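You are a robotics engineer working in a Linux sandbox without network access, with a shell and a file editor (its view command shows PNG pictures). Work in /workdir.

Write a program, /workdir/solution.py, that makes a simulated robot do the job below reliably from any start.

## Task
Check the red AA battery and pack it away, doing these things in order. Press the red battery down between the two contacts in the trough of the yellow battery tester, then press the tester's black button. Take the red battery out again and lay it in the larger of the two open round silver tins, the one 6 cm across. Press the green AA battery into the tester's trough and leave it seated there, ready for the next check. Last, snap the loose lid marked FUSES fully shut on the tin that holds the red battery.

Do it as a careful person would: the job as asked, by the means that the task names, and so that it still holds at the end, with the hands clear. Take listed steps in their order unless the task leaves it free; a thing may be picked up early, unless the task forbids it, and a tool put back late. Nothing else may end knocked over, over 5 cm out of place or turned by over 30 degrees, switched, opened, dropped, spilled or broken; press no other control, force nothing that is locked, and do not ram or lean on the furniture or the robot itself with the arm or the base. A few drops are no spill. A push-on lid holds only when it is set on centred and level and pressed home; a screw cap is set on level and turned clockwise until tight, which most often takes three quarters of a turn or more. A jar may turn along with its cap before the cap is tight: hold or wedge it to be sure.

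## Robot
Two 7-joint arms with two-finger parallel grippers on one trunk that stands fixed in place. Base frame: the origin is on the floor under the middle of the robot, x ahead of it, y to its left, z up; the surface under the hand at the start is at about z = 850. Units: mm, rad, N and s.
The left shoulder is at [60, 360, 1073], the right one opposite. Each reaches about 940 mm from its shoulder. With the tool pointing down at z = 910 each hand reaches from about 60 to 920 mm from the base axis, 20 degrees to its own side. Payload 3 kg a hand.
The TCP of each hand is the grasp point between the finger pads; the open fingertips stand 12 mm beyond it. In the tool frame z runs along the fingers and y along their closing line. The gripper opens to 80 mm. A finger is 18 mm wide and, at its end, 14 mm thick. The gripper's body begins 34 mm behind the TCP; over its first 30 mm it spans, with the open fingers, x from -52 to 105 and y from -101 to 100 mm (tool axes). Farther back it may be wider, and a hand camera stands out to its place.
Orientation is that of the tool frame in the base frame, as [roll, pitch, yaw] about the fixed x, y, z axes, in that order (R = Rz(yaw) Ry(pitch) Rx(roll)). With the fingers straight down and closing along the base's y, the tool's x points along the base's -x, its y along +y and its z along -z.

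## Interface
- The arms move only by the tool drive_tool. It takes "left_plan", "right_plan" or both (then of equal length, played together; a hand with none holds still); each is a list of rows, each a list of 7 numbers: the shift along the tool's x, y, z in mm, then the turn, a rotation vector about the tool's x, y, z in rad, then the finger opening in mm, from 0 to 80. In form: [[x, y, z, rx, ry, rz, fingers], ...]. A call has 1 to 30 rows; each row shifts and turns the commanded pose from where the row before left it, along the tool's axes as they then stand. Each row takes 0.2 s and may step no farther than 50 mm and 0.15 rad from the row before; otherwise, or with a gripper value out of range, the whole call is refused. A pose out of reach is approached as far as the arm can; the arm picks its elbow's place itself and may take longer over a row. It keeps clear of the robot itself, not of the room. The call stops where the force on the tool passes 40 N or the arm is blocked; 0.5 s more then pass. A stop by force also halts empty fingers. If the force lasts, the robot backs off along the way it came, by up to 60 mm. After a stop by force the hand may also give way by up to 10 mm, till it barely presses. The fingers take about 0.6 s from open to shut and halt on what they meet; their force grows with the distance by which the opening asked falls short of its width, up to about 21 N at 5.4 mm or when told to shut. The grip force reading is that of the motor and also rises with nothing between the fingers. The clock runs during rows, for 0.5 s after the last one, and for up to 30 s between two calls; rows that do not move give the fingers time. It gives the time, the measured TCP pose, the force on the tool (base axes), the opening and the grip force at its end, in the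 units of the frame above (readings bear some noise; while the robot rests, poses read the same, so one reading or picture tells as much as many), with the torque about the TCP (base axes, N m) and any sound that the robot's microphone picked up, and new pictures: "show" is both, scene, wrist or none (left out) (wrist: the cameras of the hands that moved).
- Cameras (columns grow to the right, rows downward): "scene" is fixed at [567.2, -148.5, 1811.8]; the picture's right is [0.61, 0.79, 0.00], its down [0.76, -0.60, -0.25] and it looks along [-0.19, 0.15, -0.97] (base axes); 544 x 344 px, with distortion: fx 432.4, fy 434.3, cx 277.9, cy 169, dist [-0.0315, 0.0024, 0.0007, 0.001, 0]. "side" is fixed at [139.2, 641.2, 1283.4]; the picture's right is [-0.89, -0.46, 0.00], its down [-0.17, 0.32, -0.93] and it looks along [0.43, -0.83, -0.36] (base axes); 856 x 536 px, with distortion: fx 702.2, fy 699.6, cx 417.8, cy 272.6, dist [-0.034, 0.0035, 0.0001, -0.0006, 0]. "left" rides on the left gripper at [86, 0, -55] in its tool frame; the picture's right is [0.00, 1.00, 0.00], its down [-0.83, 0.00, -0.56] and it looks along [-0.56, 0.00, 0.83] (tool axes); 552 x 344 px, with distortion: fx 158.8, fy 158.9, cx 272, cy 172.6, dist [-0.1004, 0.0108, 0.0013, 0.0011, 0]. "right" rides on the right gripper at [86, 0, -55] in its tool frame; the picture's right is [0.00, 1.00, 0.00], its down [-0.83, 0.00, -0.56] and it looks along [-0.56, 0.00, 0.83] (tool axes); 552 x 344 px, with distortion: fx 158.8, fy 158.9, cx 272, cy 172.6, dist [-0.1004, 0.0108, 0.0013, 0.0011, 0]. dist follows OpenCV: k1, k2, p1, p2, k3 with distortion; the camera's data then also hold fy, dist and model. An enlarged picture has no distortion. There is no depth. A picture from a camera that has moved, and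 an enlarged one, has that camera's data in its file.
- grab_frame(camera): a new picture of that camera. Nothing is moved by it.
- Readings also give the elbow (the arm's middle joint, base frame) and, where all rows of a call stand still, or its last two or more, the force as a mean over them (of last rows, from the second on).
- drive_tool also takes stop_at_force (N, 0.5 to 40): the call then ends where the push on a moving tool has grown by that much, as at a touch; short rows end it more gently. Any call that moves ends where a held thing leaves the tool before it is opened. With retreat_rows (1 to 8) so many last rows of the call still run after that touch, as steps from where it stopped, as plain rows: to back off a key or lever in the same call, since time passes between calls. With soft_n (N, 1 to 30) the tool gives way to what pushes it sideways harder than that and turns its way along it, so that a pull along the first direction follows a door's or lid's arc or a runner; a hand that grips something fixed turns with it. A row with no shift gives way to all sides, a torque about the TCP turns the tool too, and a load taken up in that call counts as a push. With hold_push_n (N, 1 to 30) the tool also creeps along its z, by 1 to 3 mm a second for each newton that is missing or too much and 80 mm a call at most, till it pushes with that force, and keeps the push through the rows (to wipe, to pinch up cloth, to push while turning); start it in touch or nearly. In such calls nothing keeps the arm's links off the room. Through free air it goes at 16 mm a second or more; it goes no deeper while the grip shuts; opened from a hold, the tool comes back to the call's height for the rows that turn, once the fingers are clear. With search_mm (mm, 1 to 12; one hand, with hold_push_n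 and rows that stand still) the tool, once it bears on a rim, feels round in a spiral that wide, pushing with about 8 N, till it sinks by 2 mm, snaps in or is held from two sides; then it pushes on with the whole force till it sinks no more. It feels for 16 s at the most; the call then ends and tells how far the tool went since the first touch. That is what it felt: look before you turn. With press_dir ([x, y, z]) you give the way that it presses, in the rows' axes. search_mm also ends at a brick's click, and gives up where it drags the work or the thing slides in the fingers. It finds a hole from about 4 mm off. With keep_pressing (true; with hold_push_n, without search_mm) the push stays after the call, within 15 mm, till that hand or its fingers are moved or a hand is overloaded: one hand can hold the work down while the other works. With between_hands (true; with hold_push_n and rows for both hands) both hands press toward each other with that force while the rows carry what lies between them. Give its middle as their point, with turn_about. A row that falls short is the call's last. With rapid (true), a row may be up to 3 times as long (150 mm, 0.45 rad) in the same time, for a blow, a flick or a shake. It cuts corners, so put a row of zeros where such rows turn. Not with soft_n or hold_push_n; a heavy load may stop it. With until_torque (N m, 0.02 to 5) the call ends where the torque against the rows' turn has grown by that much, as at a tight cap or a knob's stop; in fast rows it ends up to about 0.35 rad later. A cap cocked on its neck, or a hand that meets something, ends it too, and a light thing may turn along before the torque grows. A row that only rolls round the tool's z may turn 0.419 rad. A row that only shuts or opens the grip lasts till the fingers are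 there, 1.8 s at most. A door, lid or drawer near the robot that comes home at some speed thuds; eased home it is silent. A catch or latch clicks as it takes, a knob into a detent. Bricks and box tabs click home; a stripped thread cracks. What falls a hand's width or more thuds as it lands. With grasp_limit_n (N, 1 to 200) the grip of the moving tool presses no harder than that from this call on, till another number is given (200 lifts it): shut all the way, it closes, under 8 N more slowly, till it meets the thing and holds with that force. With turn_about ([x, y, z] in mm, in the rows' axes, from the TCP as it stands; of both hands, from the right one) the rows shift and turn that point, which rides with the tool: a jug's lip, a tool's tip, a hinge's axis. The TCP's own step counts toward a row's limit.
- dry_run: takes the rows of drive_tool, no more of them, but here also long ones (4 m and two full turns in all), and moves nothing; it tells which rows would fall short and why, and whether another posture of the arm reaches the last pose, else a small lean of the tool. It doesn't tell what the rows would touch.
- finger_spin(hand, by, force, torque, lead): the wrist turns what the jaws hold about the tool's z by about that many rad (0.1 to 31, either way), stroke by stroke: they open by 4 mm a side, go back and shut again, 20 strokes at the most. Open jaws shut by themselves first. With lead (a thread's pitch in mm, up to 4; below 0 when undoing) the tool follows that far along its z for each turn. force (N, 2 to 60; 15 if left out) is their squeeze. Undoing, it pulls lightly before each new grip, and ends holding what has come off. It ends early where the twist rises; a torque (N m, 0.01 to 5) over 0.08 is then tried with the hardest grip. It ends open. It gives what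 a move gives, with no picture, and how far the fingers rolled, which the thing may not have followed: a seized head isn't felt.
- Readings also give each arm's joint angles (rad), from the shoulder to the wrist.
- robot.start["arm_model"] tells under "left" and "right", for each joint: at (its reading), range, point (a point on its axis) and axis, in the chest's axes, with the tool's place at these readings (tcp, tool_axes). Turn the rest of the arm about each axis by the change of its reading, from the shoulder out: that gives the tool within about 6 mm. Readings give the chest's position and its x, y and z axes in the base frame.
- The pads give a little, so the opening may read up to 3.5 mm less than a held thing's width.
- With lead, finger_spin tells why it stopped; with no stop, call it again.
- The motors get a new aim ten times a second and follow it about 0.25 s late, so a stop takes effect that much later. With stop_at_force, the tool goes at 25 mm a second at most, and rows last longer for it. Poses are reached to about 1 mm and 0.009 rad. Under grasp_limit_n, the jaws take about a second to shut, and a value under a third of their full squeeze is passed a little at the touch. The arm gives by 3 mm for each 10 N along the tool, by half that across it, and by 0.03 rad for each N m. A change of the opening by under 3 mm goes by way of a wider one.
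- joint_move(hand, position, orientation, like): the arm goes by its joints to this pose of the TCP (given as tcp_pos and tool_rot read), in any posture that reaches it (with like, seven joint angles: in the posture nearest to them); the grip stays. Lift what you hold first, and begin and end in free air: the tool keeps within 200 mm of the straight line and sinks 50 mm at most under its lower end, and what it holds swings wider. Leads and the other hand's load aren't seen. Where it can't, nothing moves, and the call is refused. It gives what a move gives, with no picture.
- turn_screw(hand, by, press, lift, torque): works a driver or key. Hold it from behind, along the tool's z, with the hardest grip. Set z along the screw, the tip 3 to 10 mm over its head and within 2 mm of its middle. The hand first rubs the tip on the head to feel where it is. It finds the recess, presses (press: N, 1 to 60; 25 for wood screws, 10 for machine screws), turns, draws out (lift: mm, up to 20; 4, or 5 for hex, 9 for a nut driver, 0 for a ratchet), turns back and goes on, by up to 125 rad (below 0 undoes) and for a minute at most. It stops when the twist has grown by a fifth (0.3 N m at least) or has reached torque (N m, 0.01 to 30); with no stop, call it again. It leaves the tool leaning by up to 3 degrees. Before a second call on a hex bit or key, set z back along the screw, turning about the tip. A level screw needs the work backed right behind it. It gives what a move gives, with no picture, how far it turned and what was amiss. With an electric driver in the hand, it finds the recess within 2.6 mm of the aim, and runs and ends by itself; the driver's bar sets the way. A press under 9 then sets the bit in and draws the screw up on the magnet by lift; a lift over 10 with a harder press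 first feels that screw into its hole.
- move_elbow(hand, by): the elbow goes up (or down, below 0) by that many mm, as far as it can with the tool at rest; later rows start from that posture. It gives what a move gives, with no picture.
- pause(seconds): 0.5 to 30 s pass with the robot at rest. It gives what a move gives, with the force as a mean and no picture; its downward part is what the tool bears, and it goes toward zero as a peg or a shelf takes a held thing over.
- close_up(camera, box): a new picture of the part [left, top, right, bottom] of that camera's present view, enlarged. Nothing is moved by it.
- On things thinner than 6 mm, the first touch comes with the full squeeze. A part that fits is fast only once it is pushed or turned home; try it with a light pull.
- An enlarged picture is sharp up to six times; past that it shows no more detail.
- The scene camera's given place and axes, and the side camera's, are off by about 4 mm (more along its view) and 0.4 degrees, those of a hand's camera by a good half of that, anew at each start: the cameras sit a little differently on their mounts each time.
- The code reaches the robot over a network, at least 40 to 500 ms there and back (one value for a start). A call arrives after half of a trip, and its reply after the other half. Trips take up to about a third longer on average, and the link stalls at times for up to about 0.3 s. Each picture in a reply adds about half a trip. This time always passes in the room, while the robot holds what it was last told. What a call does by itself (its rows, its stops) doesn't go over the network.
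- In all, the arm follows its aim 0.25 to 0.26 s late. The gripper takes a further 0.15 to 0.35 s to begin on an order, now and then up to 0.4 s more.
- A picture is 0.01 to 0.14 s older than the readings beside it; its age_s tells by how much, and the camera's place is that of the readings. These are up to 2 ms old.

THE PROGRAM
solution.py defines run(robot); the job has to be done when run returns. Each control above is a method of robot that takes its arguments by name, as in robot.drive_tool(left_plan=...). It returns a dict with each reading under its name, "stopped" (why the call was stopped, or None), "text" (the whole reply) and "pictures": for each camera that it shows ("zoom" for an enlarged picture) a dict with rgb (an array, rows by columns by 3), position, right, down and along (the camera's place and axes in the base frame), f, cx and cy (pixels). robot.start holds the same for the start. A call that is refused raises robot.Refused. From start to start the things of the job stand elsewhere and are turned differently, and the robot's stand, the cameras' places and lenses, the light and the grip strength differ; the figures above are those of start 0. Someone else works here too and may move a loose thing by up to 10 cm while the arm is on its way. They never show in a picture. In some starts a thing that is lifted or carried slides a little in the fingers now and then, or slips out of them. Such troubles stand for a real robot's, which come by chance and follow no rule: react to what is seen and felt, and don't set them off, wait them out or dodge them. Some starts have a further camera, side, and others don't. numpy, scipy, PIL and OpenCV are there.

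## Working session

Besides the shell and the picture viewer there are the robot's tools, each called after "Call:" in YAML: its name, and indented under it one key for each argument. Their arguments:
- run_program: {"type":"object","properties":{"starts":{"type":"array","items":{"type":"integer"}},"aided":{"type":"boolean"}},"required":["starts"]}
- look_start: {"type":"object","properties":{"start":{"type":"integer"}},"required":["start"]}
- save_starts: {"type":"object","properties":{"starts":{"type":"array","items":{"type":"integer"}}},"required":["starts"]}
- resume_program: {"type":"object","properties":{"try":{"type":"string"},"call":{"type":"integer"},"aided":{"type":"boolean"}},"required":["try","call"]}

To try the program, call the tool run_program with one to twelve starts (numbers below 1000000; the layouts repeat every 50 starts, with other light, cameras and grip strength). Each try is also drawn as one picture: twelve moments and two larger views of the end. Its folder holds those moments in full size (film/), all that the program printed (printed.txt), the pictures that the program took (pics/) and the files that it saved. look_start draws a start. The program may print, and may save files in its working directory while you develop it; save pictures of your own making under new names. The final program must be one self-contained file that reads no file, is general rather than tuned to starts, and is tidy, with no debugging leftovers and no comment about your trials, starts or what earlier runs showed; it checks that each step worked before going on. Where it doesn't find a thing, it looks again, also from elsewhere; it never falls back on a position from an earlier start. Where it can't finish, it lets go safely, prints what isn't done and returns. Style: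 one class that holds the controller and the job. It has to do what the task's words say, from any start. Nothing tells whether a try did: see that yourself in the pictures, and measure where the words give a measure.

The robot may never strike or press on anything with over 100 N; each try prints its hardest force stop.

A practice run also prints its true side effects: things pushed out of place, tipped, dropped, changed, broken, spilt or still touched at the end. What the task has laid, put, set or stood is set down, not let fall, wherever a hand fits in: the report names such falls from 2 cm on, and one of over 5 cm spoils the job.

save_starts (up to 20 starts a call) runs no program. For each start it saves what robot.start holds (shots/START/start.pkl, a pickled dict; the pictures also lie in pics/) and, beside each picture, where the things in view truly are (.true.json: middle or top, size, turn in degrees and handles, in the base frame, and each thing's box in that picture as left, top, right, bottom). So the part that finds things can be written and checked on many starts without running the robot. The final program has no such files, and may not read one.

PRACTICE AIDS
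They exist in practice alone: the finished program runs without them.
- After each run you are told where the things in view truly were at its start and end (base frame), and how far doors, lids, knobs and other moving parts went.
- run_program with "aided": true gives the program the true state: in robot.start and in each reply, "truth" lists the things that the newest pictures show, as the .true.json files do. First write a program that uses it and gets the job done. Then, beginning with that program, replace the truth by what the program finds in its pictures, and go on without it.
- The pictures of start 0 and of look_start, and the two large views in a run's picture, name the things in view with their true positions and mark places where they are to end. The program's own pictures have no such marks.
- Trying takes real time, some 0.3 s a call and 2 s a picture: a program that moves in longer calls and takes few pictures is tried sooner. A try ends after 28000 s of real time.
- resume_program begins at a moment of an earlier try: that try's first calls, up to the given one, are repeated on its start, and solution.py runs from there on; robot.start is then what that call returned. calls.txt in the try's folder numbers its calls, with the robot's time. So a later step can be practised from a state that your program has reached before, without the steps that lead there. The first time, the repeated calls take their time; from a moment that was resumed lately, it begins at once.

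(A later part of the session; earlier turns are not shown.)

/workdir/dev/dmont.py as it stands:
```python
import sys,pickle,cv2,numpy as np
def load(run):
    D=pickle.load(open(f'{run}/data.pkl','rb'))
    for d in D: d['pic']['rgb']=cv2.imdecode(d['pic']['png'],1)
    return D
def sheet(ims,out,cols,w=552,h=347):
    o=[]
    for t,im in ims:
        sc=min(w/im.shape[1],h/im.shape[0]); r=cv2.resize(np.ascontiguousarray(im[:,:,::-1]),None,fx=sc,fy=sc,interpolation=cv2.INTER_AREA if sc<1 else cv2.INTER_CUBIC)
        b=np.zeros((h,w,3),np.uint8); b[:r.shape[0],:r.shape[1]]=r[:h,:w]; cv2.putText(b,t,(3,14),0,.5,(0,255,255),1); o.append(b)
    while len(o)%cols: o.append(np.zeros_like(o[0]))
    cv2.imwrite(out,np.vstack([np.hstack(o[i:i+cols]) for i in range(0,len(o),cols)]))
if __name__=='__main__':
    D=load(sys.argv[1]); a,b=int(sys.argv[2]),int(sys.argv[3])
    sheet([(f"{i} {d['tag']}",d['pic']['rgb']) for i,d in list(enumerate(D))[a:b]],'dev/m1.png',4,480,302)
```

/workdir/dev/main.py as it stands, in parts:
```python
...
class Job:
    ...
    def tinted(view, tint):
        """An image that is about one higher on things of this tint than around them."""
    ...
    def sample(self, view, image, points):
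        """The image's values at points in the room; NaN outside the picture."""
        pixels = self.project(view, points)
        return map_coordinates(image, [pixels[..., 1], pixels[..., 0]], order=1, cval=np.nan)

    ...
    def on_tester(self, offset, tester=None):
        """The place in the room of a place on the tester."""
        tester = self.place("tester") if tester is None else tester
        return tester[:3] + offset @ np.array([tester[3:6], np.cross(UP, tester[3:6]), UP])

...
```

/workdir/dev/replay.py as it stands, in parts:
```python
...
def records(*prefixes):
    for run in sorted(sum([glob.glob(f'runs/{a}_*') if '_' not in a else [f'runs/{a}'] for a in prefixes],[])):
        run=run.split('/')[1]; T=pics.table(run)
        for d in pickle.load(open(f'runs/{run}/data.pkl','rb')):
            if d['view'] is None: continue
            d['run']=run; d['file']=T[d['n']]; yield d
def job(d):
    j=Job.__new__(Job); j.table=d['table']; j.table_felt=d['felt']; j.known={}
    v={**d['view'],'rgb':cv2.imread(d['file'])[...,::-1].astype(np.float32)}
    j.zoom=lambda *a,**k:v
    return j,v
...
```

```bash
cd /workdir; sed -n 380,760p dev/main.py
```

```text
            level = [(height + doubt, 0) for height in looks["levels"] for doubt in doubts]
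            rounds = [[self.likely_poses(name, guess, *rest) for rest in rests] for rests in (level, looks["props"])]
        else:
            spread[2] *= name not in BATTERIES
            heights = guess[2] - np.array((0, 2, 4, 6) if name == "lid" and self.held else (0,))
            heights = [self.table + looks["levels"][0]] if name in ("tester", "tin") and self.table_felt else heights
            rounds = [[[np.r_[guess[:2], height, guess[3:]]] for height in heights]]
        for groups, needed in zip(filter(None, rounds), looks["shares"] if afresh else (0.55,)):
            for pose in self.candidates(view, image, name, groups, half, half if afresh else 22):
                pose = self.right_way_round(view, name, pose) if afresh else pose
                pose, (edges,), share = self.refine(name, pose, [{"view": view, "image": image}], spread, (4, 2, 1))
                if share >= needed and (not afresh or self.looks_like(name, view, pose)):
                    return pose, edges
        return None, None

    def looks_like(self, name, view, pose):
        """Tell the lid from the tin by its label, and a battery from thinner things of its colour."""
        return self.reads_fuses(view, pose) == (name == "lid") if name in DISCS else pose[6] > -1.2

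    def scan(self, name, camera):
        """Look for a thing in a camera's whole field, checking the likeliest places enlarged."""
        view = self.make_view(self.call("grab_frame", camera=camera)["pictures"][camera], camera)
        centre, half, cell = np.array([500, 0, self.table + 15]), 600, 1.5
        if name in DISCS:
            spots, scores = self.match(view, self.tinted(view, "silver"), name, [np.r_[centre, UP, 0]], half, cell)
            scores -= 0.15
        else:
            tint, level, blur = PATCHES[name]
            spots = grid(centre, half, cell)
            mask = (self.sample(view, self.tinted(view, tint), spots) > level).astype(np.float32)
            scores = gaussian_filter(mask, blur) - gaussian_filter(mask, 2.5 * blur) - 0.05
        nearest = np.minimum(*(apart(spots, self.shoulder(hand)) for hand in SIDE))
        peaks = (scores == maximum_filter(scores, 31)) & (scores > 0) & (nearest < REACH + 40) & (spots[..., 0] > 250)
        for spot in spots[peaks][np.argsort(-scores[peaks])[:5]]:
            pose, edges = self.sight(name, spot, afresh=True, camera=camera)
            if pose is not None:
                self.known[name], self.last_view[name] = pose, edges["view"]
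                return True
        return False

    def lookouts(self):
        """Give one camera after another to search with, moving to new viewpoints in between."""
        yield self.hand
        here = self.aim[self.hand][0].copy()
        if not self.held:
            here = self.within_reach(np.r_[here[:2], self.table + 190], 40)
        for turn in (0, -2, 2):
            self.travel(here, self.middle_yaw(here) + turn, opening=None if self.held else 80)
            yield self.hand
        if self.held:
            return
        for hand in (self.hand, OTHER[self.hand]):
            self.use(hand)
            for ahead, aside in ((500, 100), (500, 380), (700, 220)):
                self.travel(np.array([ahead, aside * SIDE[hand], self.table + 220]), 0, opening=80)
                yield hand

    def place(self, name):
        """A thing's pose as last seen; it is searched for if it has been lost."""
        found = name in self.known or any(self.scan(name, camera) for camera in self.lookouts())
        require(found, f"{name}: not found")
        return self.known[name]

    def refresh(self, name):
        """Measure a thing again where it was, and forget it if it is gone. Tells whether it has stayed."""
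        before = self.known.pop(name)
        pose, edges = self.sight(name, before)
        if pose is None:
            return False
        self.known[name], self.last_view[name] = pose, edges["view"]
        return apart(pose, before) < 5

    def approach(self, name, stance, opening=None):
        """Go to the stance that belongs to a thing's pose, following the thing if it has been moved."""
        for _ in range(4):
            self.travel(*stance(self.place(name)), opening=opening)
            if self.refresh(name):
                return self.known[name]
        raise RuntimeError(f"{name}: not where it was seen")

    def locate(self, name, goal=None):
        """Find a battery or the lid, with its height and tilt, from two viewpoints above it."""
        for turn in (0, -1.4, 1.2, -2.4):
            self.choose_hand(name, goal)
            pose, traces = self.known.pop(name), []
            yaw = bearing(pose[:3] - self.shoulder()) + turn * SIDE[self.hand]
            above = np.r_[pose[:2], self.table + VIEW_HEIGHT] + 55 * heading(yaw)
            for aside in (-28, 28):
                self.travel(self.within_reach(above + aside * heading(yaw + np.pi / 2), 10), yaw, opening=80)
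                seen, edges = self.sight(name, pose) if traces else (None, None)
                if seen is None:
                    seen, edges = self.sight(name, pose, afresh=True)
                if seen is None or traces and seen[3:6] @ pose[3:6] < 0:
                    break
                pose, traces = seen, traces + [edges]
            else:
                spread = np.array(LOOKS[name]["spread"])
                pose = self.fit(name, pose, traces, 3 * spread, 10)
                pose, traces, share = self.refine(name, pose, traces, spread, (2, 1))
                if share > min(0.55, *LOOKS[name]["shares"]) and pose[2] > self.table + 3:
                    self.known[name], self.last_view[name] = pose, traces[0]["view"]
                    return pose
        raise RuntimeError(f"{name}: not seen clearly")

    def calibrate(self):
        """Work out how the hand's camera really sits, from views of the tester's dial."""
        dial, traces = self.place("tester"), []
        outward = bearing(dial[:3] - self.shoulder())
        for turn, height in ((0.6, 170), (-0.3, 80), (-1.2, 70), (-2.4, 55)):
            position = self.within_reach(dial[:3] - 40 * heading(outward) + height * UP, 10)
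            self.travel(position, outward + turn * SIDE[self.hand], opening=80)
            pose, edges = self.sight("tester", dial, afresh=not traces)
            if pose is None:
                del self.known["tester"]
                raise RuntimeError("tester: not where it was seen")
            dial, traces = pose, traces + [edges]

        def solve(height_spread):
            spread = np.array([3, 3, 3, 0.006, 0.006, 0.006, 20, 20, height_spread, 0.1, 0.1, 0, 0.05])
            guess = np.r_[np.zeros(6), dial[:2], self.table + DIAL_HEIGHT, dial[3:6], 0]

            def errors(change):
                mount, pose = np.split(guess + change * spread, [6])
                gaps = [self.gaps("tester", pose, edges, self.remount(edges["view"], mount))[edges["good"]]
                        for edges in traces]
                return np.concatenate(gaps + [change])

            result = least_squares(errors, np.zeros(13), method="lm")
            mount, pose = np.split(guess + result.x * spread, [6])
            self.known["tester"] = np.r_[pose[:3], unit(pose[3:6]), 0]
            require(np.std(result.fun[:-13]) < 0.5, "tester: it moved while it was being measured")
            return mount

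        if not self.table_felt:
            solve(20)
            self.feel_table()
        self.mount[self.hand] = solve(0)

    def feel_table(self):
        """Take the table's height from a light touch on a bare corner of the tester's top."""
        spot = self.on_tester(SHELF + [0, -18, FINGERTIP])
        self.travel(spot + 20 * UP, self.easy_yaw(spot, bearing(self.known["tester"][3:6])), opening=0)
        require(self.touch(spot - 12 * UP, 2.5), "tester: its top was not felt")
        self.table = self.tool()[0][2] - FINGERTIP - SHELF[2] - DIAL_HEIGHT
        self.table_felt = True
        self.shift(20 * UP)

    def on_tester(self, offset, tester=None):
        """The place in the room of a place on the tester."""
        tester = self.place("tester") if tester is None else tester
        return tester[:3] + offset @ np.array([tester[3:6], np.cross(UP, tester[3:6]), UP])

    def in_trough(self, battery):
        """Whether a battery lies between the tester's contacts; it has some play there."""
        across = self.place("tester")[3:6]
        axes = np.array([across, np.cross(UP, across), UP])
        offset = axes @ (battery[:3] - self.on_tester(SEAT))
        aligned = np.abs(axes @ battery[3:6]) < (0.2, 2, 0.12)
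        return np.abs(offset[:2]).max() < 6 and offset[2] < 3.5 and aligned.all()

    def in_tin(self, battery):
        """Whether a battery, just located, lies flat on the floor of the tin."""
        if battery[2] > self.table + TIN_FLOOR + BATTERY_RADIUS + 4 or abs(battery[5]) > 0.12:
            return False
        tin, edges = self.sight("tin", battery, afresh=True)
        if tin is None:
            return False
        self.known["tin"], self.last_view["tin"] = tin, edges["view"]
        return apart(battery, tin) < 17

    def on_tin(self, lid):
        """Whether the lid lies over the tin's rim well enough to be pressed."""
        level = np.hypot(*lid[3:5]) < 0.22 and abs(lid[2] - self.table - SHUT_HEIGHT) < 5
        return level and apart(lid, self.known.get("tin", lid)) < 18

    def clear_yaw(self, name, beyond=0):
        """A yaw at which the open fingers, and the lid held beyond a round thing, are over bare table."""
        centre, view = self.known[name][:3], self.last_view[name]
        around = np.array([centre + radius * heading(yaw) for radius in (45, 55, 65) for yaw in np.arange(0, 6.28, 0.1)])
        images = [self.tinted(view, tint) for tint in ("silver", "red", "yellow")]
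        table = [np.nanmedian(self.sample(view, image, around)) for image in images]
        zone = [(ahead, sign * aside) for ahead in range(-14, 15, 4) for aside in range(39, 64, 4) for sign in (-1, 1)]
        zone += [(ahead, aside) for ahead in range(40, beyond + 32, 6) for aside in range(-30, 31, 10)]

        def cost(yaw):
            points = centre + np.array(zone) @ [heading(yaw), heading(yaw + np.pi / 2)]
            unlike = [np.abs(self.sample(view, image, points) - usual) for image, usual in zip(images, table)]
            stretch = apart(centre + beyond * heading(yaw), self.shoulder()) - REACH
            return np.mean(np.max(unlike, axis=0) > 0.5) + 0.02 * abs(yaw - outward) + max(stretch, 0)

        outward = bearing(centre - self.shoulder())
        return min(outward + SIDE[self.hand] * np.arange(-2.4, 1.7, 0.2), key=cost)

    # ---------------------------------------------------------------- moving the arms

    def shoulder(self, hand=None):
        return np.array([60.0, 360.0 * SIDE[hand or self.hand], 0.0])

    def tool(self, hand=None):
        """The measured position and rotation of a hand."""
        hand = hand or self.hand
        return (np.array(self.reading[f"{hand}_tcp_pos"], float),
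                Rotation.from_euler("xyz", self.reading[f"{hand}_tool_rot"]))

    def width(self):
        return self.reading[f"{self.hand}_width"]

    def measured_stance(self):
        position, rotation = self.tool()
        lean = Rotation.align_vectors([rotation.apply(UP)], [-UP])[0]
        yaw = bearing((lean.inv() * rotation).apply([-1, 0, 0]))
        return position, self.easy_yaw(position, yaw, 2 * np.pi), lean.as_rotvec()

    def middle_yaw(self, position):
        """The yaw at which the wrist is in the middle of its range."""
        return bearing(position[:3] - self.shoulder()) - 0.79 * SIDE[self.hand]

    def easy_yaw(self, position, yaw, period=np.pi):
        """Of the yaws that differ by whole periods, the one that strains the wrist least."""
        middle = self.middle_yaw(position)
        return middle + (yaw - middle + period / 2) % period - period / 2

    def within_reach(self, position, margin):
        excess = max(apart(position, self.shoulder()) - REACH + margin, 0)
        return position - excess * heading(bearing(position - self.shoulder()))

    def drive(self, way, step, opening=None, rest=0, **options):
        """Drive the hand through stances in one go. Tells whether it was stopped."""
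        hand = self.hand
        self.opening[hand] = self.opening[hand] if opening is None else opening
        rows = []
        for begin, end in zip([self.aim[hand]] + way, way):
            shift, spin, tilt = (later - earlier for earlier, later in zip(begin, end))
            count = int(max(np.linalg.norm(shift) / step, (abs(spin) + np.linalg.norm(tilt)) / 0.145) + 0.999) or 1
            turns = [orient(begin[1] + part * spin, begin[2] + part * tilt) for part in np.linspace(0, 1, count + 1)]
            rows += [np.r_[before.inv().apply(shift / count), (before.inv() * after).as_rotvec()]
                     for before, after in zip(turns, turns[1:])]
        rows = [[*map(float, row), float(self.opening[hand])] for row in rows + [np.zeros(6)] * rest]
        for first in range(0, len(rows), 30):
            self.reading = self.call("drive_tool", **{f"{hand}_plan": rows[first:first + 30]}, **options)
            if self.reading["stopped"]:
                break
        stopped = bool(self.reading["stopped"])

        # Rows are relative, so the commanded stance is tracked here and kept true to the readings.
        position, rotation = self.tool()
        target, yaw, lean = way[-1]
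        if (rotation * orient(yaw, lean).inv()).magnitude() > 0.015:
            self.aim[hand] = self.measured_stance()
        elif stopped or "hold_push_n" in options or np.linalg.norm(position - target) > 4:
            self.aim[hand] = position, yaw, lean
        else:
            self.aim[hand] = target + 0.3 * (position - target), yaw, lean
        if self.held and self.width() < self.held["width"] - 5:
            name, self.held = self.held["name"], None
            raise RuntimeError(f"{name}: slipped out of the fingers")
        return stopped

    def move(self, *way, step=20, opening=None):
        """Move through free air and make sure of arriving."""
        way = list(way)
        for _ in range(3):
            require(not self.drive(way, step, opening, rest=1), self.reading["stopped"])
            if np.linalg.norm(self.tool()[0] - way[-1][0]) <= 4:
                return
            way = way[-1:]
        raise RuntimeError(f"{self.hand} hand: it can't get to {np.round(way[-1][0])}")

    def shift(self, offset):
        position, yaw, lean = self.aim[self.hand]
        self.move((position + offset, yaw, lean), step=12)

    def travel(self, target, yaw, lean=UPRIGHT, via=(), opening=None):
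        """Go up, across and down to a stance; a carried thing is kept low and moved gently."""
        position, *attitude = self.aim[self.hand]
        safe = self.carry_height() if self.held else self.table + CLEAR_HEIGHT
        way = [(np.r_[position[:2], safe], *attitude)] if position[2] < safe - 3 else []
        way += [(np.r_[place[:2], max(target[2], safe)], yaw, lean) for place in (*via, target)]
        if target[2] < safe - 0.1:
            way.append((target, yaw, lean))
        self.move(*way, step=20 if self.held else 45, opening=opening)

    def touch(self, target, force):
        """Feel toward a position, slowly at the last. Tells whether the hand met something."""
        position, yaw, lean = self.aim[self.hand]
        backs = np.arange(min(np.linalg.norm(target - position), 12) // 1.5, -1, -1) * 1.5
        way = [(target + back * unit(position - target), yaw, lean) for back in backs]
        return self.drive(way, 3, stop_at_force=force)

    def push(self, force, seconds):
        """Press along the fingers with a force. Gives the height of the fingertips over the table."""
        self.drive([self.aim[self.hand]], 3, rest=round(seconds / 0.2), hold_push_n=force)
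        return self.tool()[0][2] - FINGERTIP - self.table

    def fingers(self, opening):
        self.drive([self.aim[self.hand]], 3, opening)

    def park(self, hand):
        """Put an empty hand well out of the other's way."""
        self.hand = hand
        rest = np.array([390, 560 * SIDE[hand], self.table + 240])
        if np.linalg.norm(self.aim[hand][0] - rest) > 20:
            self.travel(rest, 0)

    def use(self, hand):
        self.park(OTHER[hand])
        self.hand = hand

    def choose_hand(self, name, goal):
        """Change to a calibrated hand that reaches a thing and, if one does, its goal too."""
        places = [self.place(name)]
        if goal in self.known:
            places.append(self.on_tester(SEAT) if goal == "tester" else self.known[goal])

        def cost(hand):
            excess = [max(apart(place, self.shoulder(hand)) - REACH + 25, 0) for place in places]
            return 10 * excess[0] + sum(excess) + (hand != self.hand) + apart(places[0], self.shoulder(hand)) / 1e4

        hand = min(SIDE, key=cost)
        self.use(hand)
        if hand not in self.mount:
            self.calibrate()

    # ---------------------------------------------------------------- holding things

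    def grasp(self, name, pose, width):
        """Shut the fingers on a thing and note how it lies between them."""
        self.fingers(0)
        require(abs(self.width() - width) < 4, f"{name}: the fingers missed it")
        self.known.pop(name, None)
        self.held = {"name": name, "width": self.width(), "gap": LID_GAP if name == "lid" else BATTERY_GAP}
        self.note_hold(pose)

    def note_hold(self, pose):
        position, rotation = self.tool()
        self.held.update(offset=rotation.inv().apply(pose[:3] - position) * [1, 0, 1],
                         direction=rotation.inv().apply(pose[3:6]))

    def carry_height(self):
        """The hand's height at which the lowest point of the held thing passes over the work."""
        height, direction = self.table + self.held["gap"] + self.held["offset"][2], self.held["direction"]
        if self.held["name"] == "lid":
            return height + LID_HEIGHT + LID_RADIUS * np.hypot(*direction[:2])
        return height + BATTERY_RADIUS + BATTERY_HALF * abs(direction[2])

    def held_pose(self):
        position, rotation = self.tool()
        return np.r_[position + rotation.apply(self.held["offset"]), rotation.apply(self.held["direction"]), 0]

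    def check_hold(self):
        """Measure how the held thing lies in the fingers now, since it may have slid."""
        name, before = self.held["name"], self.held_pose()
        pose, edges = self.sight(name, before)
        require(pose is not None, f"{name}: it lies askew in the fingers")
        if name in BATTERIES:
            # A battery slides toward the fingertips, so follow the line of sight back to below its place.
            eye, ahead = edges["view"]["eye"], self.tool()[1].apply([1, 0, 0])
            pose[:3] = eye + (pose[:3] - eye) * ((before[:3] - eye) @ ahead) / ((pose[:3] - eye) @ ahead)
        self.note_hold(pose)

    def holding_at(self, point, yaw, lean=UPRIGHT):
        """The stance that brings the held thing's point to a place."""
        return point - orient(yaw, lean).apply(self.held["offset"]), yaw, lean

    def holding_over(self, place, yaw, lean=UPRIGHT):
        """The stance that carries the held thing over a place."""
        return np.r_[self.holding_at(place[:3], yaw, lean)[0][:2], self.carry_height()], yaw, lean

    def release(self, play):
        """Open the fingers a little and draw them straight back, noting where the thing is left."""
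        name, opening = self.held["name"], self.held["width"] + play
        self.known[name], self.held = self.held_pose(), None
        self.fingers(opening)
        self.shift(self.tool()[1].apply([0, 0, -30]))

    def set_down(self, surface, yaw):
        """Carry the held thing to a place on a level surface and lower it till it rests there."""
        height = LID_HEIGHT if self.held["name"] == "lid" else BATTERY_RADIUS
        self.travel(*self.holding_over(surface, yaw))
        felt = self.touch(self.holding_at(surface + (height - 5) * UP, yaw)[0], 2)
        require(felt, "nothing was felt under the held thing")
```

```bash
cd /workdir; sed -n 760,1100p dev/main.py
```

```text
        require(felt, "nothing was felt under the held thing")

    def to_shelf(self):
        """Rest the held battery on the tester's top, parallel to the trough."""
        shelf = self.on_tester(SHELF)
        lengthwise = abs(self.held["direction"][1]) < 0.7
        self.set_down(shelf, self.easy_yaw(shelf, bearing(self.known["tester"][3:6]) + lengthwise * np.pi / 2))

    def let_go(self):
        """After a setback, put down what is held where it is safe, and lift the hand clear."""
        def put_back():
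            origin = self.origin.get(self.held["name"])
            if self.held["name"] in BATTERIES and (origin is None or apart(origin, self.shoulder()) > REACH):
                self.to_shelf()
            else:
                require(origin is not None, "there is no place for the lid")
                place = self.within_reach(np.r_[origin[:2], self.table], 0)
                self.set_down(place, self.easy_yaw(place, origin[2]))
            self.release(6)

        def lower_here():
            self.touch(np.r_[self.aim[self.hand][0][:2], self.table + FINGERTIP], 2)
            self.release(6)

        def open_up():
            self.held = None
            self.lift_clear()

        for way_out in (put_back, lower_here, open_up):
            try:
                if self.held or way_out is open_up:
                    way_out()
            except (RuntimeError, self.robot.Refused) as trouble:
                print(f"While letting go: {trouble}")

    def lift_clear(self):
        """Raise the empty hand with its fingers open."""
        for _ in range(3):
            position, yaw, lean = self.aim[self.hand]
            clear = np.r_[position[:2], max(position[2], self.table + CLEAR_HEIGHT)]
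            if not self.drive([(clear, yaw, lean)], 15, max(self.opening[self.hand], 20)):
                return

    # ---------------------------------------------------------------- the batteries

    def trough_attitude(self, tester):
        """The yaw and lean at which the fingers fit into the trough."""
        yaw = self.easy_yaw(tester, bearing(tester[3:6]) + np.pi / 2)
        return yaw, -TROUGH_LEAN * np.cross(UP, tester[3:6])

    def is_seated(self, battery):
        """Whether a battery, just located, is in the trough of the tester as it stands now."""
        if battery[2] < self.table + DIAL_HEIGHT + SEAT[2] - 7:
            return False
        if "tester" in self.known:
            self.refresh("tester")
        return self.in_trough(battery)

    def take_battery(self, name, battery):
        """Pick up a located battery, ending with a deep, level and central grip on it."""
        axis, seated = battery[3:6], self.is_seated(battery)
        propped = abs(axis[2]) > 0.12
        point = battery[:3] + 12 * propped * np.sign(axis[2]) * axis
        yaw, lean = self.easy_yaw(point, bearing(axis)), UPRIGHT
        if seated:
            # The fingers reach deepest in the trough's middle, and roll the battery there as they shut.
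            yaw, lean = self.trough_attitude(self.known["tester"])
            seat, run = self.on_tester(SEAT), heading(yaw)
            point = seat + (point - seat) @ run * run
            battery = np.r_[point, np.sign(axis @ run) * run, 0]
        along = orient(yaw, lean).apply(UP)
        self.travel(point - 52 * along, yaw, lean, opening=23 if seated else 25)
        require(self.refresh(name), f"{name}: it has been moved")
        if battery[2] < self.table + BATTERY_RADIUS + 2.5:
            self.origin[name] = np.r_[battery[:2], yaw]
        self.touch(point + (GRIP_DEPTH - FINGERTIP) * along, 2)
        if (self.tool()[0] - point) @ along + FINGERTIP > -1.5:
            self.grasp(name, battery, 2 * BATTERY_RADIUS - 1)
        else:
            self.shift(-30 * along)
            require(not seated and not propped, f"{name}: the fingers don't fit round it")
            self.grasp_by_ends(name, battery)
        if not self.holds_firmly():
            self.held["gap"] = SHELF_GAP if seated else BATTERY_GAP
            self.grip_deeper(name)

    def grasp_by_ends(self, name, battery):
        """Grasp a battery that lies against the tester or the tin by its two ends."""
        neighbour = min((self.place(each) for each in ("tester", "tin")), key=lambda pose: apart(pose, battery))
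        aside = unit(np.cross(UP, battery[3:6]))
        point = battery[:3] + 4 * aside * np.sign((battery - neighbour)[:3] @ aside)
        self.travel(point + 40 * UP, self.easy_yaw(point, bearing(aside)), opening=62)
        self.touch(point + (FINGERTIP - GRIP_DEPTH) * UP, 2)
        require(self.tool()[0][2] < point[2] + FINGERTIP - 1, f"{name}: the fingers don't fit round it")
        self.grasp(name, battery, 2 * BATTERY_HALF - 0.5)

    def holds_firmly(self):
        (along, _, depth), direction = self.held["offset"], self.held["direction"]
        return abs(along) < 5 and depth < FINGERTIP - 1.5 and np.hypot(*direction[1:]) < 0.09

    def grip_deeper(self, name):
        """Rest a battery that only the fingertips hold on the tester's top, and take it properly."""
        self.to_shelf()
        (along, _, _), direction = self.held["offset"], self.held["direction"]
        if abs(along) > 4 or np.hypot(*direction[1:]) > 0.09:
            self.release(6)
            raise RuntimeError(f"{name}: put down to be taken afresh")
        battery, self.held = self.held_pose(), None
        battery[2] = self.on_tester(SHELF)[2] + BATTERY_RADIUS
        self.fingers(17.5)
        self.touch(np.r_[self.aim[self.hand][0][:2], battery[2] + FINGERTIP - GRIP_DEPTH], 3)
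        self.grasp(name, battery, 2 * BATTERY_RADIUS - 1)
        self.check_hold()
        require(self.holds_firmly(), f"{name}: the grip on it is poor")

    def lower_battery(self, point, yaw, lean, above, tolerance):
        """Lower the held battery onto a place, aiming by a last look at how it lies in the fingers."""
        name = self.held["name"]
        for nudge in (0, 2, -2):
            aim = point + nudge * heading(yaw)
            self.move(self.holding_at(aim + (above + 1) * UP, yaw, lean))
            self.check_hold()
            require(np.hypot(*self.held["direction"][1:]) < 0.12, f"{name}: it has tipped in the fingers")
            self.move(self.holding_at(aim + above * UP, yaw, lean))
            require(self.touch(self.holding_at(aim - 4 * UP, yaw, lean)[0], 2.5), f"{name}: nothing was felt under it")
            if self.held_pose()[2] < point[2] + tolerance:
                self.shift(0.8 * UP)
                self.release(5.5)
                return
        raise RuntimeError(f"{name}: it didn't go in")

    def hand_over_if_needed(self, name, place):
        """Leave the held battery on the tester for the other hand if its goal is out of reach."""
        if apart(place, self.shoulder()) > REACH + 5:
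            self.to_shelf()
            self.release(6)
            raise RuntimeError(f"{name}: left for the other hand")

    def seat(self, name):
        """Put a battery between the tester's contacts and press it down."""
        def over_trough(tester):
            # It is brought in end first, so that it wouldn't roll off the tester's edge if it fell.
            seat, run = self.on_tester(SEAT, tester), np.cross(UP, tester[3:6])
            away = self.tool()[0] - seat
            via = [seat + 70 * np.sign(away @ run) * run] if np.linalg.norm(away[:2]) > 50 else []
            return *self.holding_over(seat, *self.trough_attitude(tester)), via

        self.place("tester")
        self.take_battery(name, self.locate(name, "tester"))
        tester = self.approach("tester", over_trough)
        self.lower_battery(self.on_tester(SEAT), *self.trough_attitude(tester), above=16, tolerance=7.5)
        self.over_tester(SEAT + 45 * UP, name)
        top = self.on_tester(SEAT) + BATTERY_RADIUS * UP
        self.shift(top + (FINGERTIP + 8) * UP - self.aim[self.hand][0])
        require(self.touch(top + (FINGERTIP - 5) * UP, 3), f"{name}: it was not felt in the trough")
        height = self.push(10, 1.6)
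        self.shift(20 * UP)
        require(abs(self.table + height - top[2]) < 1.5, f"{name}: it is not down in the trough")

    def over_tester(self, offset, name):
        """Bring the shut fingers over a place on the tester, and see that a battery is in the trough."""
        self.approach("tester", lambda tester: (self.on_tester(offset, tester), self.trough_attitude(tester)[0]), 0)
        battery, _ = self.sight(name, np.r_[self.on_tester(SEAT), self.known[name][3:]])
        require(battery is not None and self.in_trough(battery), f"{name}: it is not in the trough")
        self.known[name] = battery

    def test_red(self):
        """Seat the red battery and press the tester's button home."""
        self.seat("red")
        self.over_tester(BUTTON + 45 * UP, "red")
        button = self.on_tester(BUTTON)
        self.shift(button + (FINGERTIP + 3) * UP - self.aim[self.hand][0])
        height = self.push(8, 2.4)
        self.shift(25 * UP)
        require(abs(height - (button[2] - self.table - BUTTON_TRAVEL)) < 1.3, "the button didn't go down")

    def pack_red(self):
        """Take the red battery out of the tester and lay it in the large tin."""
        def over_tin(tin):
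            # It keeps to the front of the bench for as long as it can, clear of the taller things behind.
            via = np.r_[min(tin[0], self.tool()[0][0]), tin[1]]
            return *self.holding_over(tin, yaw), [via] * int(apart(via, tin) > 30)

        self.place("tin")
        battery = self.locate("red", "tin")
        if self.in_tin(battery):
            return
        self.take_battery("red", battery)
        self.hand_over_if_needed("red", self.place("tin"))
        yaw = self.easy_yaw(self.known["tin"], self.aim[self.hand][1], 2 * np.pi)
        tin = self.approach("tin", over_tin)
        floor = np.r_[tin[:2], self.table + TIN_FLOOR + BATTERY_RADIUS]
        self.lower_battery(floor, yaw, UPRIGHT, above=RIM_HEIGHT + 1, tolerance=3.5)
        require(self.in_tin(self.locate("red")), "red: it doesn't lie in the tin")

    # ---------------------------------------------------------------- the lid

    def take_lid(self, lid):
        """Pick up the located lid by its side."""
        tilted = np.hypot(*lid[3:5]) > 0.09
        yaw = self.easy_yaw(lid, bearing(lid[3:6])) if tilted else self.clear_yaw("lid")
        self.travel(lid[:3] + 52 * UP, yaw, opening=78)
        require(tilted or self.refresh("lid"), "lid: it has been moved")
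        if lid[2] < self.table + LID_HEIGHT + 2.5:
            self.origin["lid"] = np.r_[lid[:2], yaw]
        self.touch(lid[:3] + (FINGERTIP - LID_HEIGHT + 2.2) * UP, 2.5)
        require(self.tool()[0][2] - FINGERTIP < lid[2] - 4, "lid: the fingers don't fit round it")
        self.grasp("lid", lid, 2 * LID_RADIUS)
        require(not tilted, "lid: put down to be taken afresh")

    def hook_lid(self):
        """Hook the held lid's low edge behind the tin's rim, draw it against the rim and level it."""
        def beyond(tin):
            yaw = self.clear_yaw("tin", beyond=40)
            return self.holding_over(tin[:3] + 40 * heading(yaw), yaw)

        tin = self.approach("tin", beyond)
        view = self.last_view["tin"]
        if np.mean(self.sample(view, self.tinted(view, "red"), grid(tin[:3], 20, 1)) > 0.65) < 0.08:
            return False
        yaw = self.aim[self.hand][1]
        back = -heading(yaw)
        hinge = np.cross(UP, back)

        def stance(outside, tilt, below):
            """With the lid so tilted, its low edge is so far outside the rim and so far below it."""
            edge = tin[:3] + (RIM_RADIUS + 0.5 + outside) * back - below * UP
            top = edge + Rotation.from_rotvec(tilt * hinge).apply(LID_HEIGHT * UP - (RIM_RADIUS + 0.5) * back)
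            return self.holding_at(top, yaw, (tilt - np.arcsin(self.held["direction"][0])) * hinge)

        self.check_hold()
        self.move(stance(6, HOOK_TILT, -10))
        self.check_hold()
        require(np.hypot(*self.held["direction"][:2]) < 0.14, "lid: it has tipped in the fingers")
        way = [stance(6, HOOK_TILT, -8), stance(6, HOOK_TILT, 3.2), stance(-3, HOOK_TILT, 3.2)]
        way += [stance(-3 - 4 * part, HOOK_TILT * (1 - part), 3.2 + part) for part in np.linspace(0, 1, 8)[1:]]
        require(not self.drive(way, 2, stop_at_force=5) or self.snapped, "lid: it caught on the rim")
        require(self.touch(self.aim[self.hand][0] - 10 * UP, 4), "lid: the tin was not felt under it")
        self.release(11)
        return True

    def shut_tin(self):
        """Set the lid on the tin and press it till it has snapped fully shut."""
        lid = self.locate("lid", "tin")
        if not self.snapped and (self.jammed or not self.on_tin(lid)):
            self.jammed = False
            self.take_lid(lid)
            if not self.hook_lid():
                self.let_go()
                self.pack_red()
                raise RuntimeError("red: it had to be laid in the tin again")
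            lid = self.locate("lid")
            require(self.snapped or self.on_tin(lid), "lid: it doesn't sit on the tin")
        self.travel(lid[:3] + (FINGERTIP + 8) * UP, self.aim[self.hand][1], opening=0)
        require(self.touch(lid[:3] + (FINGERTIP - 8) * UP, 3), "lid: it was not felt on the tin")
        for force in (22, 30):
            height = self.push(force, 2.8)
            shut = self.snapped and height < SHUT_HEIGHT + 2
            if shut:
                break
        self.shift(30 * UP)
        self.jammed = not shut
        require(shut, "lid: it didn't snap shut")

    def confirm_green(self):
        """See that the green battery is still seated."""
        if not self.is_seated(self.locate("green")):
            self.seat("green")

    # ---------------------------------------------------------------- the job

    def survey(self):
        """Note what can be seen from where the hands stand, and begin with the hand nearer the red battery."""
        for name, first in (("tester", "left"), ("red", "left"), ("green", "right"), ("tin", "right"), ("lid", "right")):
            any(self.scan(name, camera) for camera in (first, OTHER[first]))
        if "red" in self.known:
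            self.hand = min(SIDE, key=lambda hand: apart(self.known["red"], self.shoulder(hand)))
        self.use(self.hand)

    def achieve(self, step):
        """Try a step till it has worked. Tells whether it has."""
        for _ in range(ATTEMPTS):
            try:
                step()
                return True
            except (RuntimeError, self.robot.Refused) as setback:
                print(f"Setback: {setback}")
                self.let_go()
        return False

    def withdraw(self):
        for hand in (self.hand, OTHER[self.hand]):
            self.park(hand)

    def run(self):
        steps = [
            ("seat the red battery in the tester and press the button", self.test_red),
            ("lay the red battery in the large tin", self.pack_red),
            ("seat the green battery in the tester", lambda: self.seat("green")),
            ("snap the lid shut on the tin", self.shut_tin),
            ("confirm that the green battery is still seated", self.confirm_green),
        ]
        self.achieve(self.survey)
        while steps and self.achieve(steps[0][1]):
            print(f"Done: {steps.pop(0)[0]}")
        for words, _ in steps:
            print(f"NOT done: {words}")
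        self.achieve(self.withdraw)


def run(robot):
    Job(robot).run()
```

```bash
cd /workdir; python3 dev/pics.py 026_start25 49 50 51 53 2>&1 | tail -3; cat dev/pics.py dev/replay.py dev/tail.py dev/build.sh dev/faults3.py
```

```text
import sys,glob,os,json
import numpy as np, cv2
def table(run):
    calls=[int(l.split()[0]) for l in open(f'runs/{run}/calls.txt') if 'close_up' in l or 'grab_frame' in l]
    files=[f for f in sorted(glob.glob(f'runs/{run}/pics/*.png'),key=lambda f:int(os.path.basename(f).split('_')[0])) if not os.path.basename(f).startswith('000')]
    return dict(zip(calls,files))
def picture(run,n):
    f=table(run)[n]; d=json.load(open(f[:-4]+'.json')); d['rgb']=cv2.imread(f)[...,::-1].copy(); return d
if __name__=='__main__':
    sys.path.insert(0,'dev'); from dmont import sheet
    run=sys.argv[1]; ns=[int(a) for a in sys.argv[2:]]
    sheet([(str(n),picture(run,n)['rgb']) for n in ns],'dev/m1.png',min(4,len(ns)),400,400)
import sys,pickle,glob; sys.path.insert(0,'dev')
from main import *
import pics
from dmont import sheet
np.set_printoptions(precision=2,suppress=True,linewidth=200)
def records(*prefixes):
    for run in sorted(sum([glob.glob(f'runs/{a}_*') if '_' not in a else [f'runs/{a}'] for a in prefixes],[])):
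        run=run.split('/')[1]; T=pics.table(run)
        for d in pickle.load(open(f'runs/{run}/data.pkl','rb')):
            if d['view'] is None: continue
            d['run']=run; d['file']=T[d['n']]; yield d
def job(d):
    j=Job.__new__(Job); j.table=d['table']; j.table_felt=d['felt']; j.known={}
    v={**d['view'],'rgb':cv2.imread(d['file'])[...,::-1].astype(np.float32)}
    j.zoom=lambda *a,**k:v
    return j,v
def true_bat(d,p): return min(d['bats'],key=lambda t:np.linalg.norm(np.array(t['centre'])-p[:3]))


# ======================= development logging =======================
import sys as _sys
import traceback as _tb
np.set_printoptions(precision=2, suppress=True, linewidth=220)


class Logged(Job):
    def __init__(self, robot):
        self.f = open("log.txt", "w")
        self.n = 0
        self.data = []
        self.truth = {}
        self.note(robot.start)
        super().__init__(robot)

    def log(self, *a):
        print(*a, file=self.f, flush=True)

    def note(self, r):
        bats = [t for t in r.get("truth") or [] if t["name"] == "aa battery" and not (t["tilt"] == 13 and t["yaw"] == -82)]
        self.bats = bats or getattr(self, "bats", [])
        for t in r.get("truth") or []:
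            self.truth[t["name"]] = t

    def chain(self):
        names, f = [], _sys._getframe(2)
        while f:
            if f.f_code.co_name in ("achieve", "run", "wrapped"):
                break
            if not f.f_code.co_name.startswith("<") and (not names or names[-1] != f.f_code.co_name):
                names.append(f.f_code.co_name)
            f = f.f_back
        return ">".join(names[::-1])

    def call(self, control, **k):
        r = super().call(control, **k)
        self.n += 1
        self.note(r)
        if control == "drive_tool":
            h = self.hand
            heard = [l for l in r["text"].splitlines() if "heard" in l]
            self.log(f"{self.n:3d} t{r['time']:.1f} {h[0]} {self.chain()} rows{len(k[h + '_plan'])}", r[h + "_tcp_pos"], "F", r[h + "_force"], "w", r[h + "_width"],
                     "" if not r["stopped"] else "TOUCH " + r["stopped"].split()[3] if "as was asked" in r["stopped"] else "STOP " + r["stopped"][:120], *heard)
        return r

    def drive(self, way, step, opening=None, rest=0, **options):
        out = super().drive(way, step, opening, rest, **options)
        p, R = self.tool()
        e, a = p - way[-1][0], (R * orient(*way[-1][1:]).inv()).magnitude()
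        if not options and (np.linalg.norm(e) > 1.5 or a > 0.01):
            self.log("       err", e, round(a, 3))
        return out

    def versus(self, name, pose):
        if pose is None:
            return ""
        if name in BATTERIES:
            if not self.bats:
                return ""
            t = min(self.bats, key=lambda t: np.linalg.norm(np.array(t["centre"]) - pose[:3]))
            return f"dT {pose[:3] - t['centre']} dyaw {(np.degrees(bearing(pose[3:6])) - t['yaw'] + 180) % 360 - 180:.1f} tilt {t['tilt']}"
        t = self.truth.get({"tin": "fuse tin", "lid": "fuse tin lid", "tester": "cell tester trough"}[name])
        if not t:
            return ""
        c = np.array(t.get("centre", t.get("top")), float)
        p = self.on_tester(np.array([-54., -12, 0]), pose) if name == "tester" else pose[:3]
        return f"dT {p - c}"

    def refine(self, name, guess, traces, spread, reaches):
        out = super().refine(name, guess, traces, spread, reaches)
        self.share = out[2]
        if len(traces) > 1:
            self.log("       stereo", name, out[0], round(out[2], 2), self.versus(name, out[0]))
        return out

    def sight(self, name, guess, afresh=False, camera=None):
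        self.share = -1
        pose, edges = super().sight(name, guess, afresh, camera)
        self.data.append(dict(n=self.n, name=name, guess=np.array(guess), afresh=afresh, pose=pose, chain=self.chain(), share=self.share, table=self.table, felt=self.table_felt,
                              view=self.zoomed and {k: v for k, v in self.zoomed.items() if k != "rgb"}, truth=dict(self.truth), bats=list(self.bats), held=self.held and dict(self.held), tool=self.tool(camera)))
        self.log(f"{self.n:3d}    sight {self.chain()}", name, "afresh" if afresh else "", camera or "", pose if pose is not None else f"NONE at {guess[:3]}", round(self.share, 2), self.versus(name, pose))
        return pose, edges

    def zoom(self, *a, **k):
        self.zoomed = super().zoom(*a, **k)
        return self.zoomed

    def note_hold(self, pose):
        super().note_hold(pose)
        self.log("       hold", self.held["offset"], self.held["direction"])

    def calibrate(self):
        super().calibrate()
        self.log("       CAL", self.hand, self.mount[self.hand] * [1, 1, 1, 1000, 1000, 1000], "table", round(self.table, 2), self.known["tester"], self.versus("tester", self.known["tester"]))

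    def achieve(self, step):
        def wrapped():
            try:
                step()
            except BaseException as e:
                self.log("!!!!", repr(e))
                if not isinstance(e, RuntimeError):
                    _tb.print_exc(file=self.f)
                raise
        return super().achieve(wrapped)


def run(robot):
    job = Logged(robot)
    try:
        job.run()
    finally:
        import pickle
        pickle.dump(job.data, open("data.pkl", "wb"))
#!/bin/bash
cd /workdir
cat dev/main.py dev/tail.py $@ > solution.py
python3 -m py_compile solution.py && echo built


class Faulty(Logged):
    """Pretends that goals have been moved, by spoiling what is remembered of them."""
    def __init__(self, robot):
        super().__init__(robot)
        self.rng = np.random.default_rng(int(robot.start["pictures"]["scene"]["rgb"].sum()))
        self.dropped = set()

    def approach(self, name, stance, opening=None):
        key = name, self.held and self.held["name"]
        if key not in self.dropped and name in self.known:
            self.dropped.add(key)
            for _ in range(100):
                off = self.rng.uniform(25, 100) * heading(self.rng.uniform(0, 6.28))
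                if apart(self.known[name][:3] + off, self.shoulder()) < REACH - 20 and off[0] < 30:
                    self.known[name] = self.known[name] + np.r_[off, 0, 0, 0, 0]
                    self.log("#### MOVED", key, off)
                    break
        return super().approach(name, stance, opening)


def run(robot):
    job = Faulty(robot)
    try:
        job.run()
    finally:
        import pickle
        pickle.dump(job.data, open("data.pkl", "wb"))
```

View /workdir/dev/m1.png

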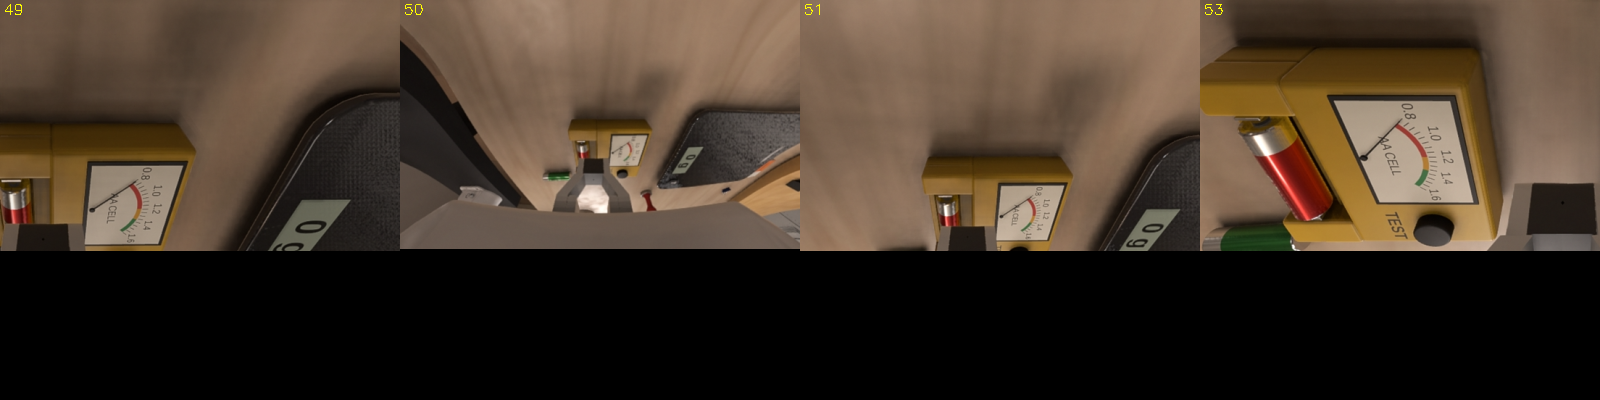

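```bash
cd /workdir; cat > dev/t_dir.py <<'E'
from replay import *
import warnings; warnings.simplefilter('ignore')
rows=[]
for d in records('023','024','025','026'):
    if d['name']!='tester' or d['pose'] is None: continue
    j,v=job(d); p=d['pose'].copy(); p[3:6]*=np.sign(p[3])
    im=j.tinted(v,'yellow')
    P=np.array([[x,y,0] for x in (-26,-34,-42) for y in (-44,-28,-12,4,20)],float)
    out=[]
    for s in (1,-1):
        q=p.copy(); q[3:6]*=s
        vals=j.sample(v,im,j.on_tester(P,q))
        out+=[np.mean(vals>0.6),np.nanmedian(vals),np.isnan(vals).mean()]
    rows.append((d['run'],d['n'],d['afresh'],*np.round(out,2)))
A=np.array([r[3:] for r in rows])
print(len(A)); print(np.nanpercentile(A,[0,1,5,50,95,99,100],axis=0))
for r in sorted(rows,key=lambda r:r[3]-r[6])[:10]: print(r)
E
python3 dev/t_dir.py
```

```text
Traceback (most recent call last):
  File "/workdir/dev/t_dir.py", line 4, in <module>
    for d in records('023','024','025','026'):
             ~~~~~~~^^^^^^^^^^^^^^^^^^^^^^^^^
  File "/workdir/dev/replay.py", line 9, in records
    for d in pickle.load(open(f'runs/{run}/data.pkl','rb')):
                         ~~~~^^^^^^^^^^^^^^^^^^^^^^^^^^^^^
FileNotFoundError: [Errno 2] No such file or directory: 'runs/023_start21/data.pkl'
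```

```bash
cd /workdir; ls runs/02[3-6]*/ | head -60; sed -i "s/records('023','024','025','026')/records('024','025','026')/" dev/t_dir.py; python3 dev/t_dir.py
```

```text
runs/023_start21/:
calls.txt
film
film.png
pics
printed.txt
reach.txt
solution.py

runs/024_start12/:
calls.txt
data.pkl
film
film.png
log.txt
pics
printed.txt
solution.py

runs/024_start21/:
calls.txt
data.pkl
film
film.png
log.txt
pics
printed.txt
solution.py

runs/024_start24/:
calls.txt
data.pkl
film
film.png
log.txt
pics
printed.txt
solution.py

runs/024_start26/:
calls.txt
data.pkl
film
film.png
log.txt
pics
printed.txt
solution.py

runs/025_start12/:
calls.txt
data.pkl
film
film.png
log.txt
pics
printed.txt
solution.py

runs/025_start24/:
133
[[0.   0.07 0.   0.   0.13 0.  ]
 [0.   0.31 0.   0.   0.13 0.  ]
 [0.04 0.45 0.   0.   0.15 0.  ]
 [0.8  0.68 0.   0.   0.17 0.  ]
 [1.   0.83 0.07 0.2  0.2  0.67]
 [1.   0.88 0.11 0.27 0.2  0.89]
 [1.   0.9  0.2  0.27 0.21 1.  ]]
('024_start26', 2, True, np.float64(0.0), np.float64(0.54), np.float64(0.0), np.float64(0.0), np.float64(0.13), np.float64(0.33))
('025_start26', 2, True, np.float64(0.0), np.float64(0.54), np.float64(0.0), np.float64(0.0), np.float64(0.13), np.float64(0.33))
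('025_start28', 2, True, np.float64(0.0), np.float64(0.54), np.float64(0.0), np.float64(0.0), np.float64(0.16), np.float64(0.33))
('026_start25', 51, True, np.float64(0.0), np.float64(0.26), np.float64(0.2), np.float64(0.0), np.float64(0.16), np.float64(0.0))
('026_start28', 2, True, np.float64(0.0), np.float64(0.54), np.float64(0.0), np.float64(0.0), np.float64(0.16), np.float64(0.33))
('026_start54', 21, False, np.float64(0.0), np.float64(0.44), np.float64(0.0), np.float64(0.0), np.float64(0.15), np.float64(0.0))
('026_start67', 20, False, np.float64(0.0), np.float64(0.44), np.float64(0.0), np.float64(0.0), np.float64(0.16), np.float64(0.0))
('024_start12', 171, False, np.float64(0.07), np.float64(0.44), np.float64(0.0), np.float64(0.0), np.float64(0.19), np.float64(0.0))
('026_start21', 20, False, np.float64(0.07), np.float64(0.45), np.float64(0.0), np.float64(0.0), np.float64(0.17), np.float64(0.0))
('026_start25', 21, False, np.float64(0.07), np.float64(0.44), np.float64(0.0), np.float64(0.0), np.float64(0.16), np.float64(0.0))
```

```bash
cd /workdir; sed -i "s/vals>0.6/vals>0.35/" dev/t_dir.py; python3 dev/t_dir.py; cat dev/t_re.py | head -60; ls shots | head -60 | tr '\n' ' '
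```

```text
133
[[0.27 0.07 0.   0.   0.13 0.  ]
 [0.46 0.31 0.   0.   0.13 0.  ]
 [0.71 0.45 0.   0.   0.15 0.  ]
 [1.   0.68 0.   0.   0.17 0.  ]
 [1.   0.83 0.07 0.27 0.2  0.67]
 [1.   0.88 0.11 0.27 0.2  0.89]
 [1.   0.9  0.2  0.33 0.21 1.  ]]
('026_start25', 51, True, np.float64(0.27), np.float64(0.26), np.float64(0.2), np.float64(0.0), np.float64(0.16), np.float64(0.0))
('026_start67', 121, True, np.float64(0.4), np.float64(0.07), np.float64(0.0), np.float64(0.0), np.float64(0.14), np.float64(0.0))
('026_start25', 40, False, np.float64(0.6), np.float64(0.5), np.float64(0.0), np.float64(0.0), np.float64(0.16), np.float64(0.0))
('026_start28', 23, False, np.float64(0.93), np.float64(0.8), np.float64(0.07), np.float64(0.27), np.float64(0.15), np.float64(0.0))
('026_start25', 53, False, np.float64(1.0), np.float64(0.66), np.float64(0.0), np.float64(0.33), np.float64(0.13), np.float64(0.0))
('026_start21', 113, False, np.float64(0.67), np.float64(0.54), np.float64(0.07), np.float64(0.0), np.float64(0.17), np.float64(0.0))
('026_start54', 38, True, np.float64(0.67), np.float64(0.62), np.float64(0.0), np.float64(0.0), np.float64(0.16), np.float64(0.0))
('026_start54', 40, False, np.float64(0.67), np.float64(0.53), np.float64(0.0), np.float64(0.0), np.float64(0.16), np.float64(0.0))
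('026_start54', 112, False, np.float64(0.67), np.float64(0.54), np.float64(0.0), np.float64(0.0), np.float64(0.16), np.float64(0.0))
('024_start12', 24, False, np.float64(1.0), np.float64(0.64), np.float64(0.0), np.float64(0.27), np.float64(0.2), np.float64(0.0))
from replay import *
n=0
for d in records(*sys.argv[1:]):
    j,v=job(d); p,e=j.sight(d['name'],d['guess'],d['afresh']); n+=1
    if (p is None)!=(d['pose'] is None) or (p is not None and np.linalg.norm(p[:3]-d['pose'][:3])>.7):
        print(d['run'],d['n'],d['chain'][-30:],d['name'],d['pose'],'->',p, true_bat(d,p)['centre'] if p is not None and d['name'] in BATTERIES and d['bats'] else '')
print(n)
0 1 10 11 12 13 14 15 16 17 18 19 2 20 21 22 23 24 25 26 27 28 29 3 4 5 6 7 8 9 
```

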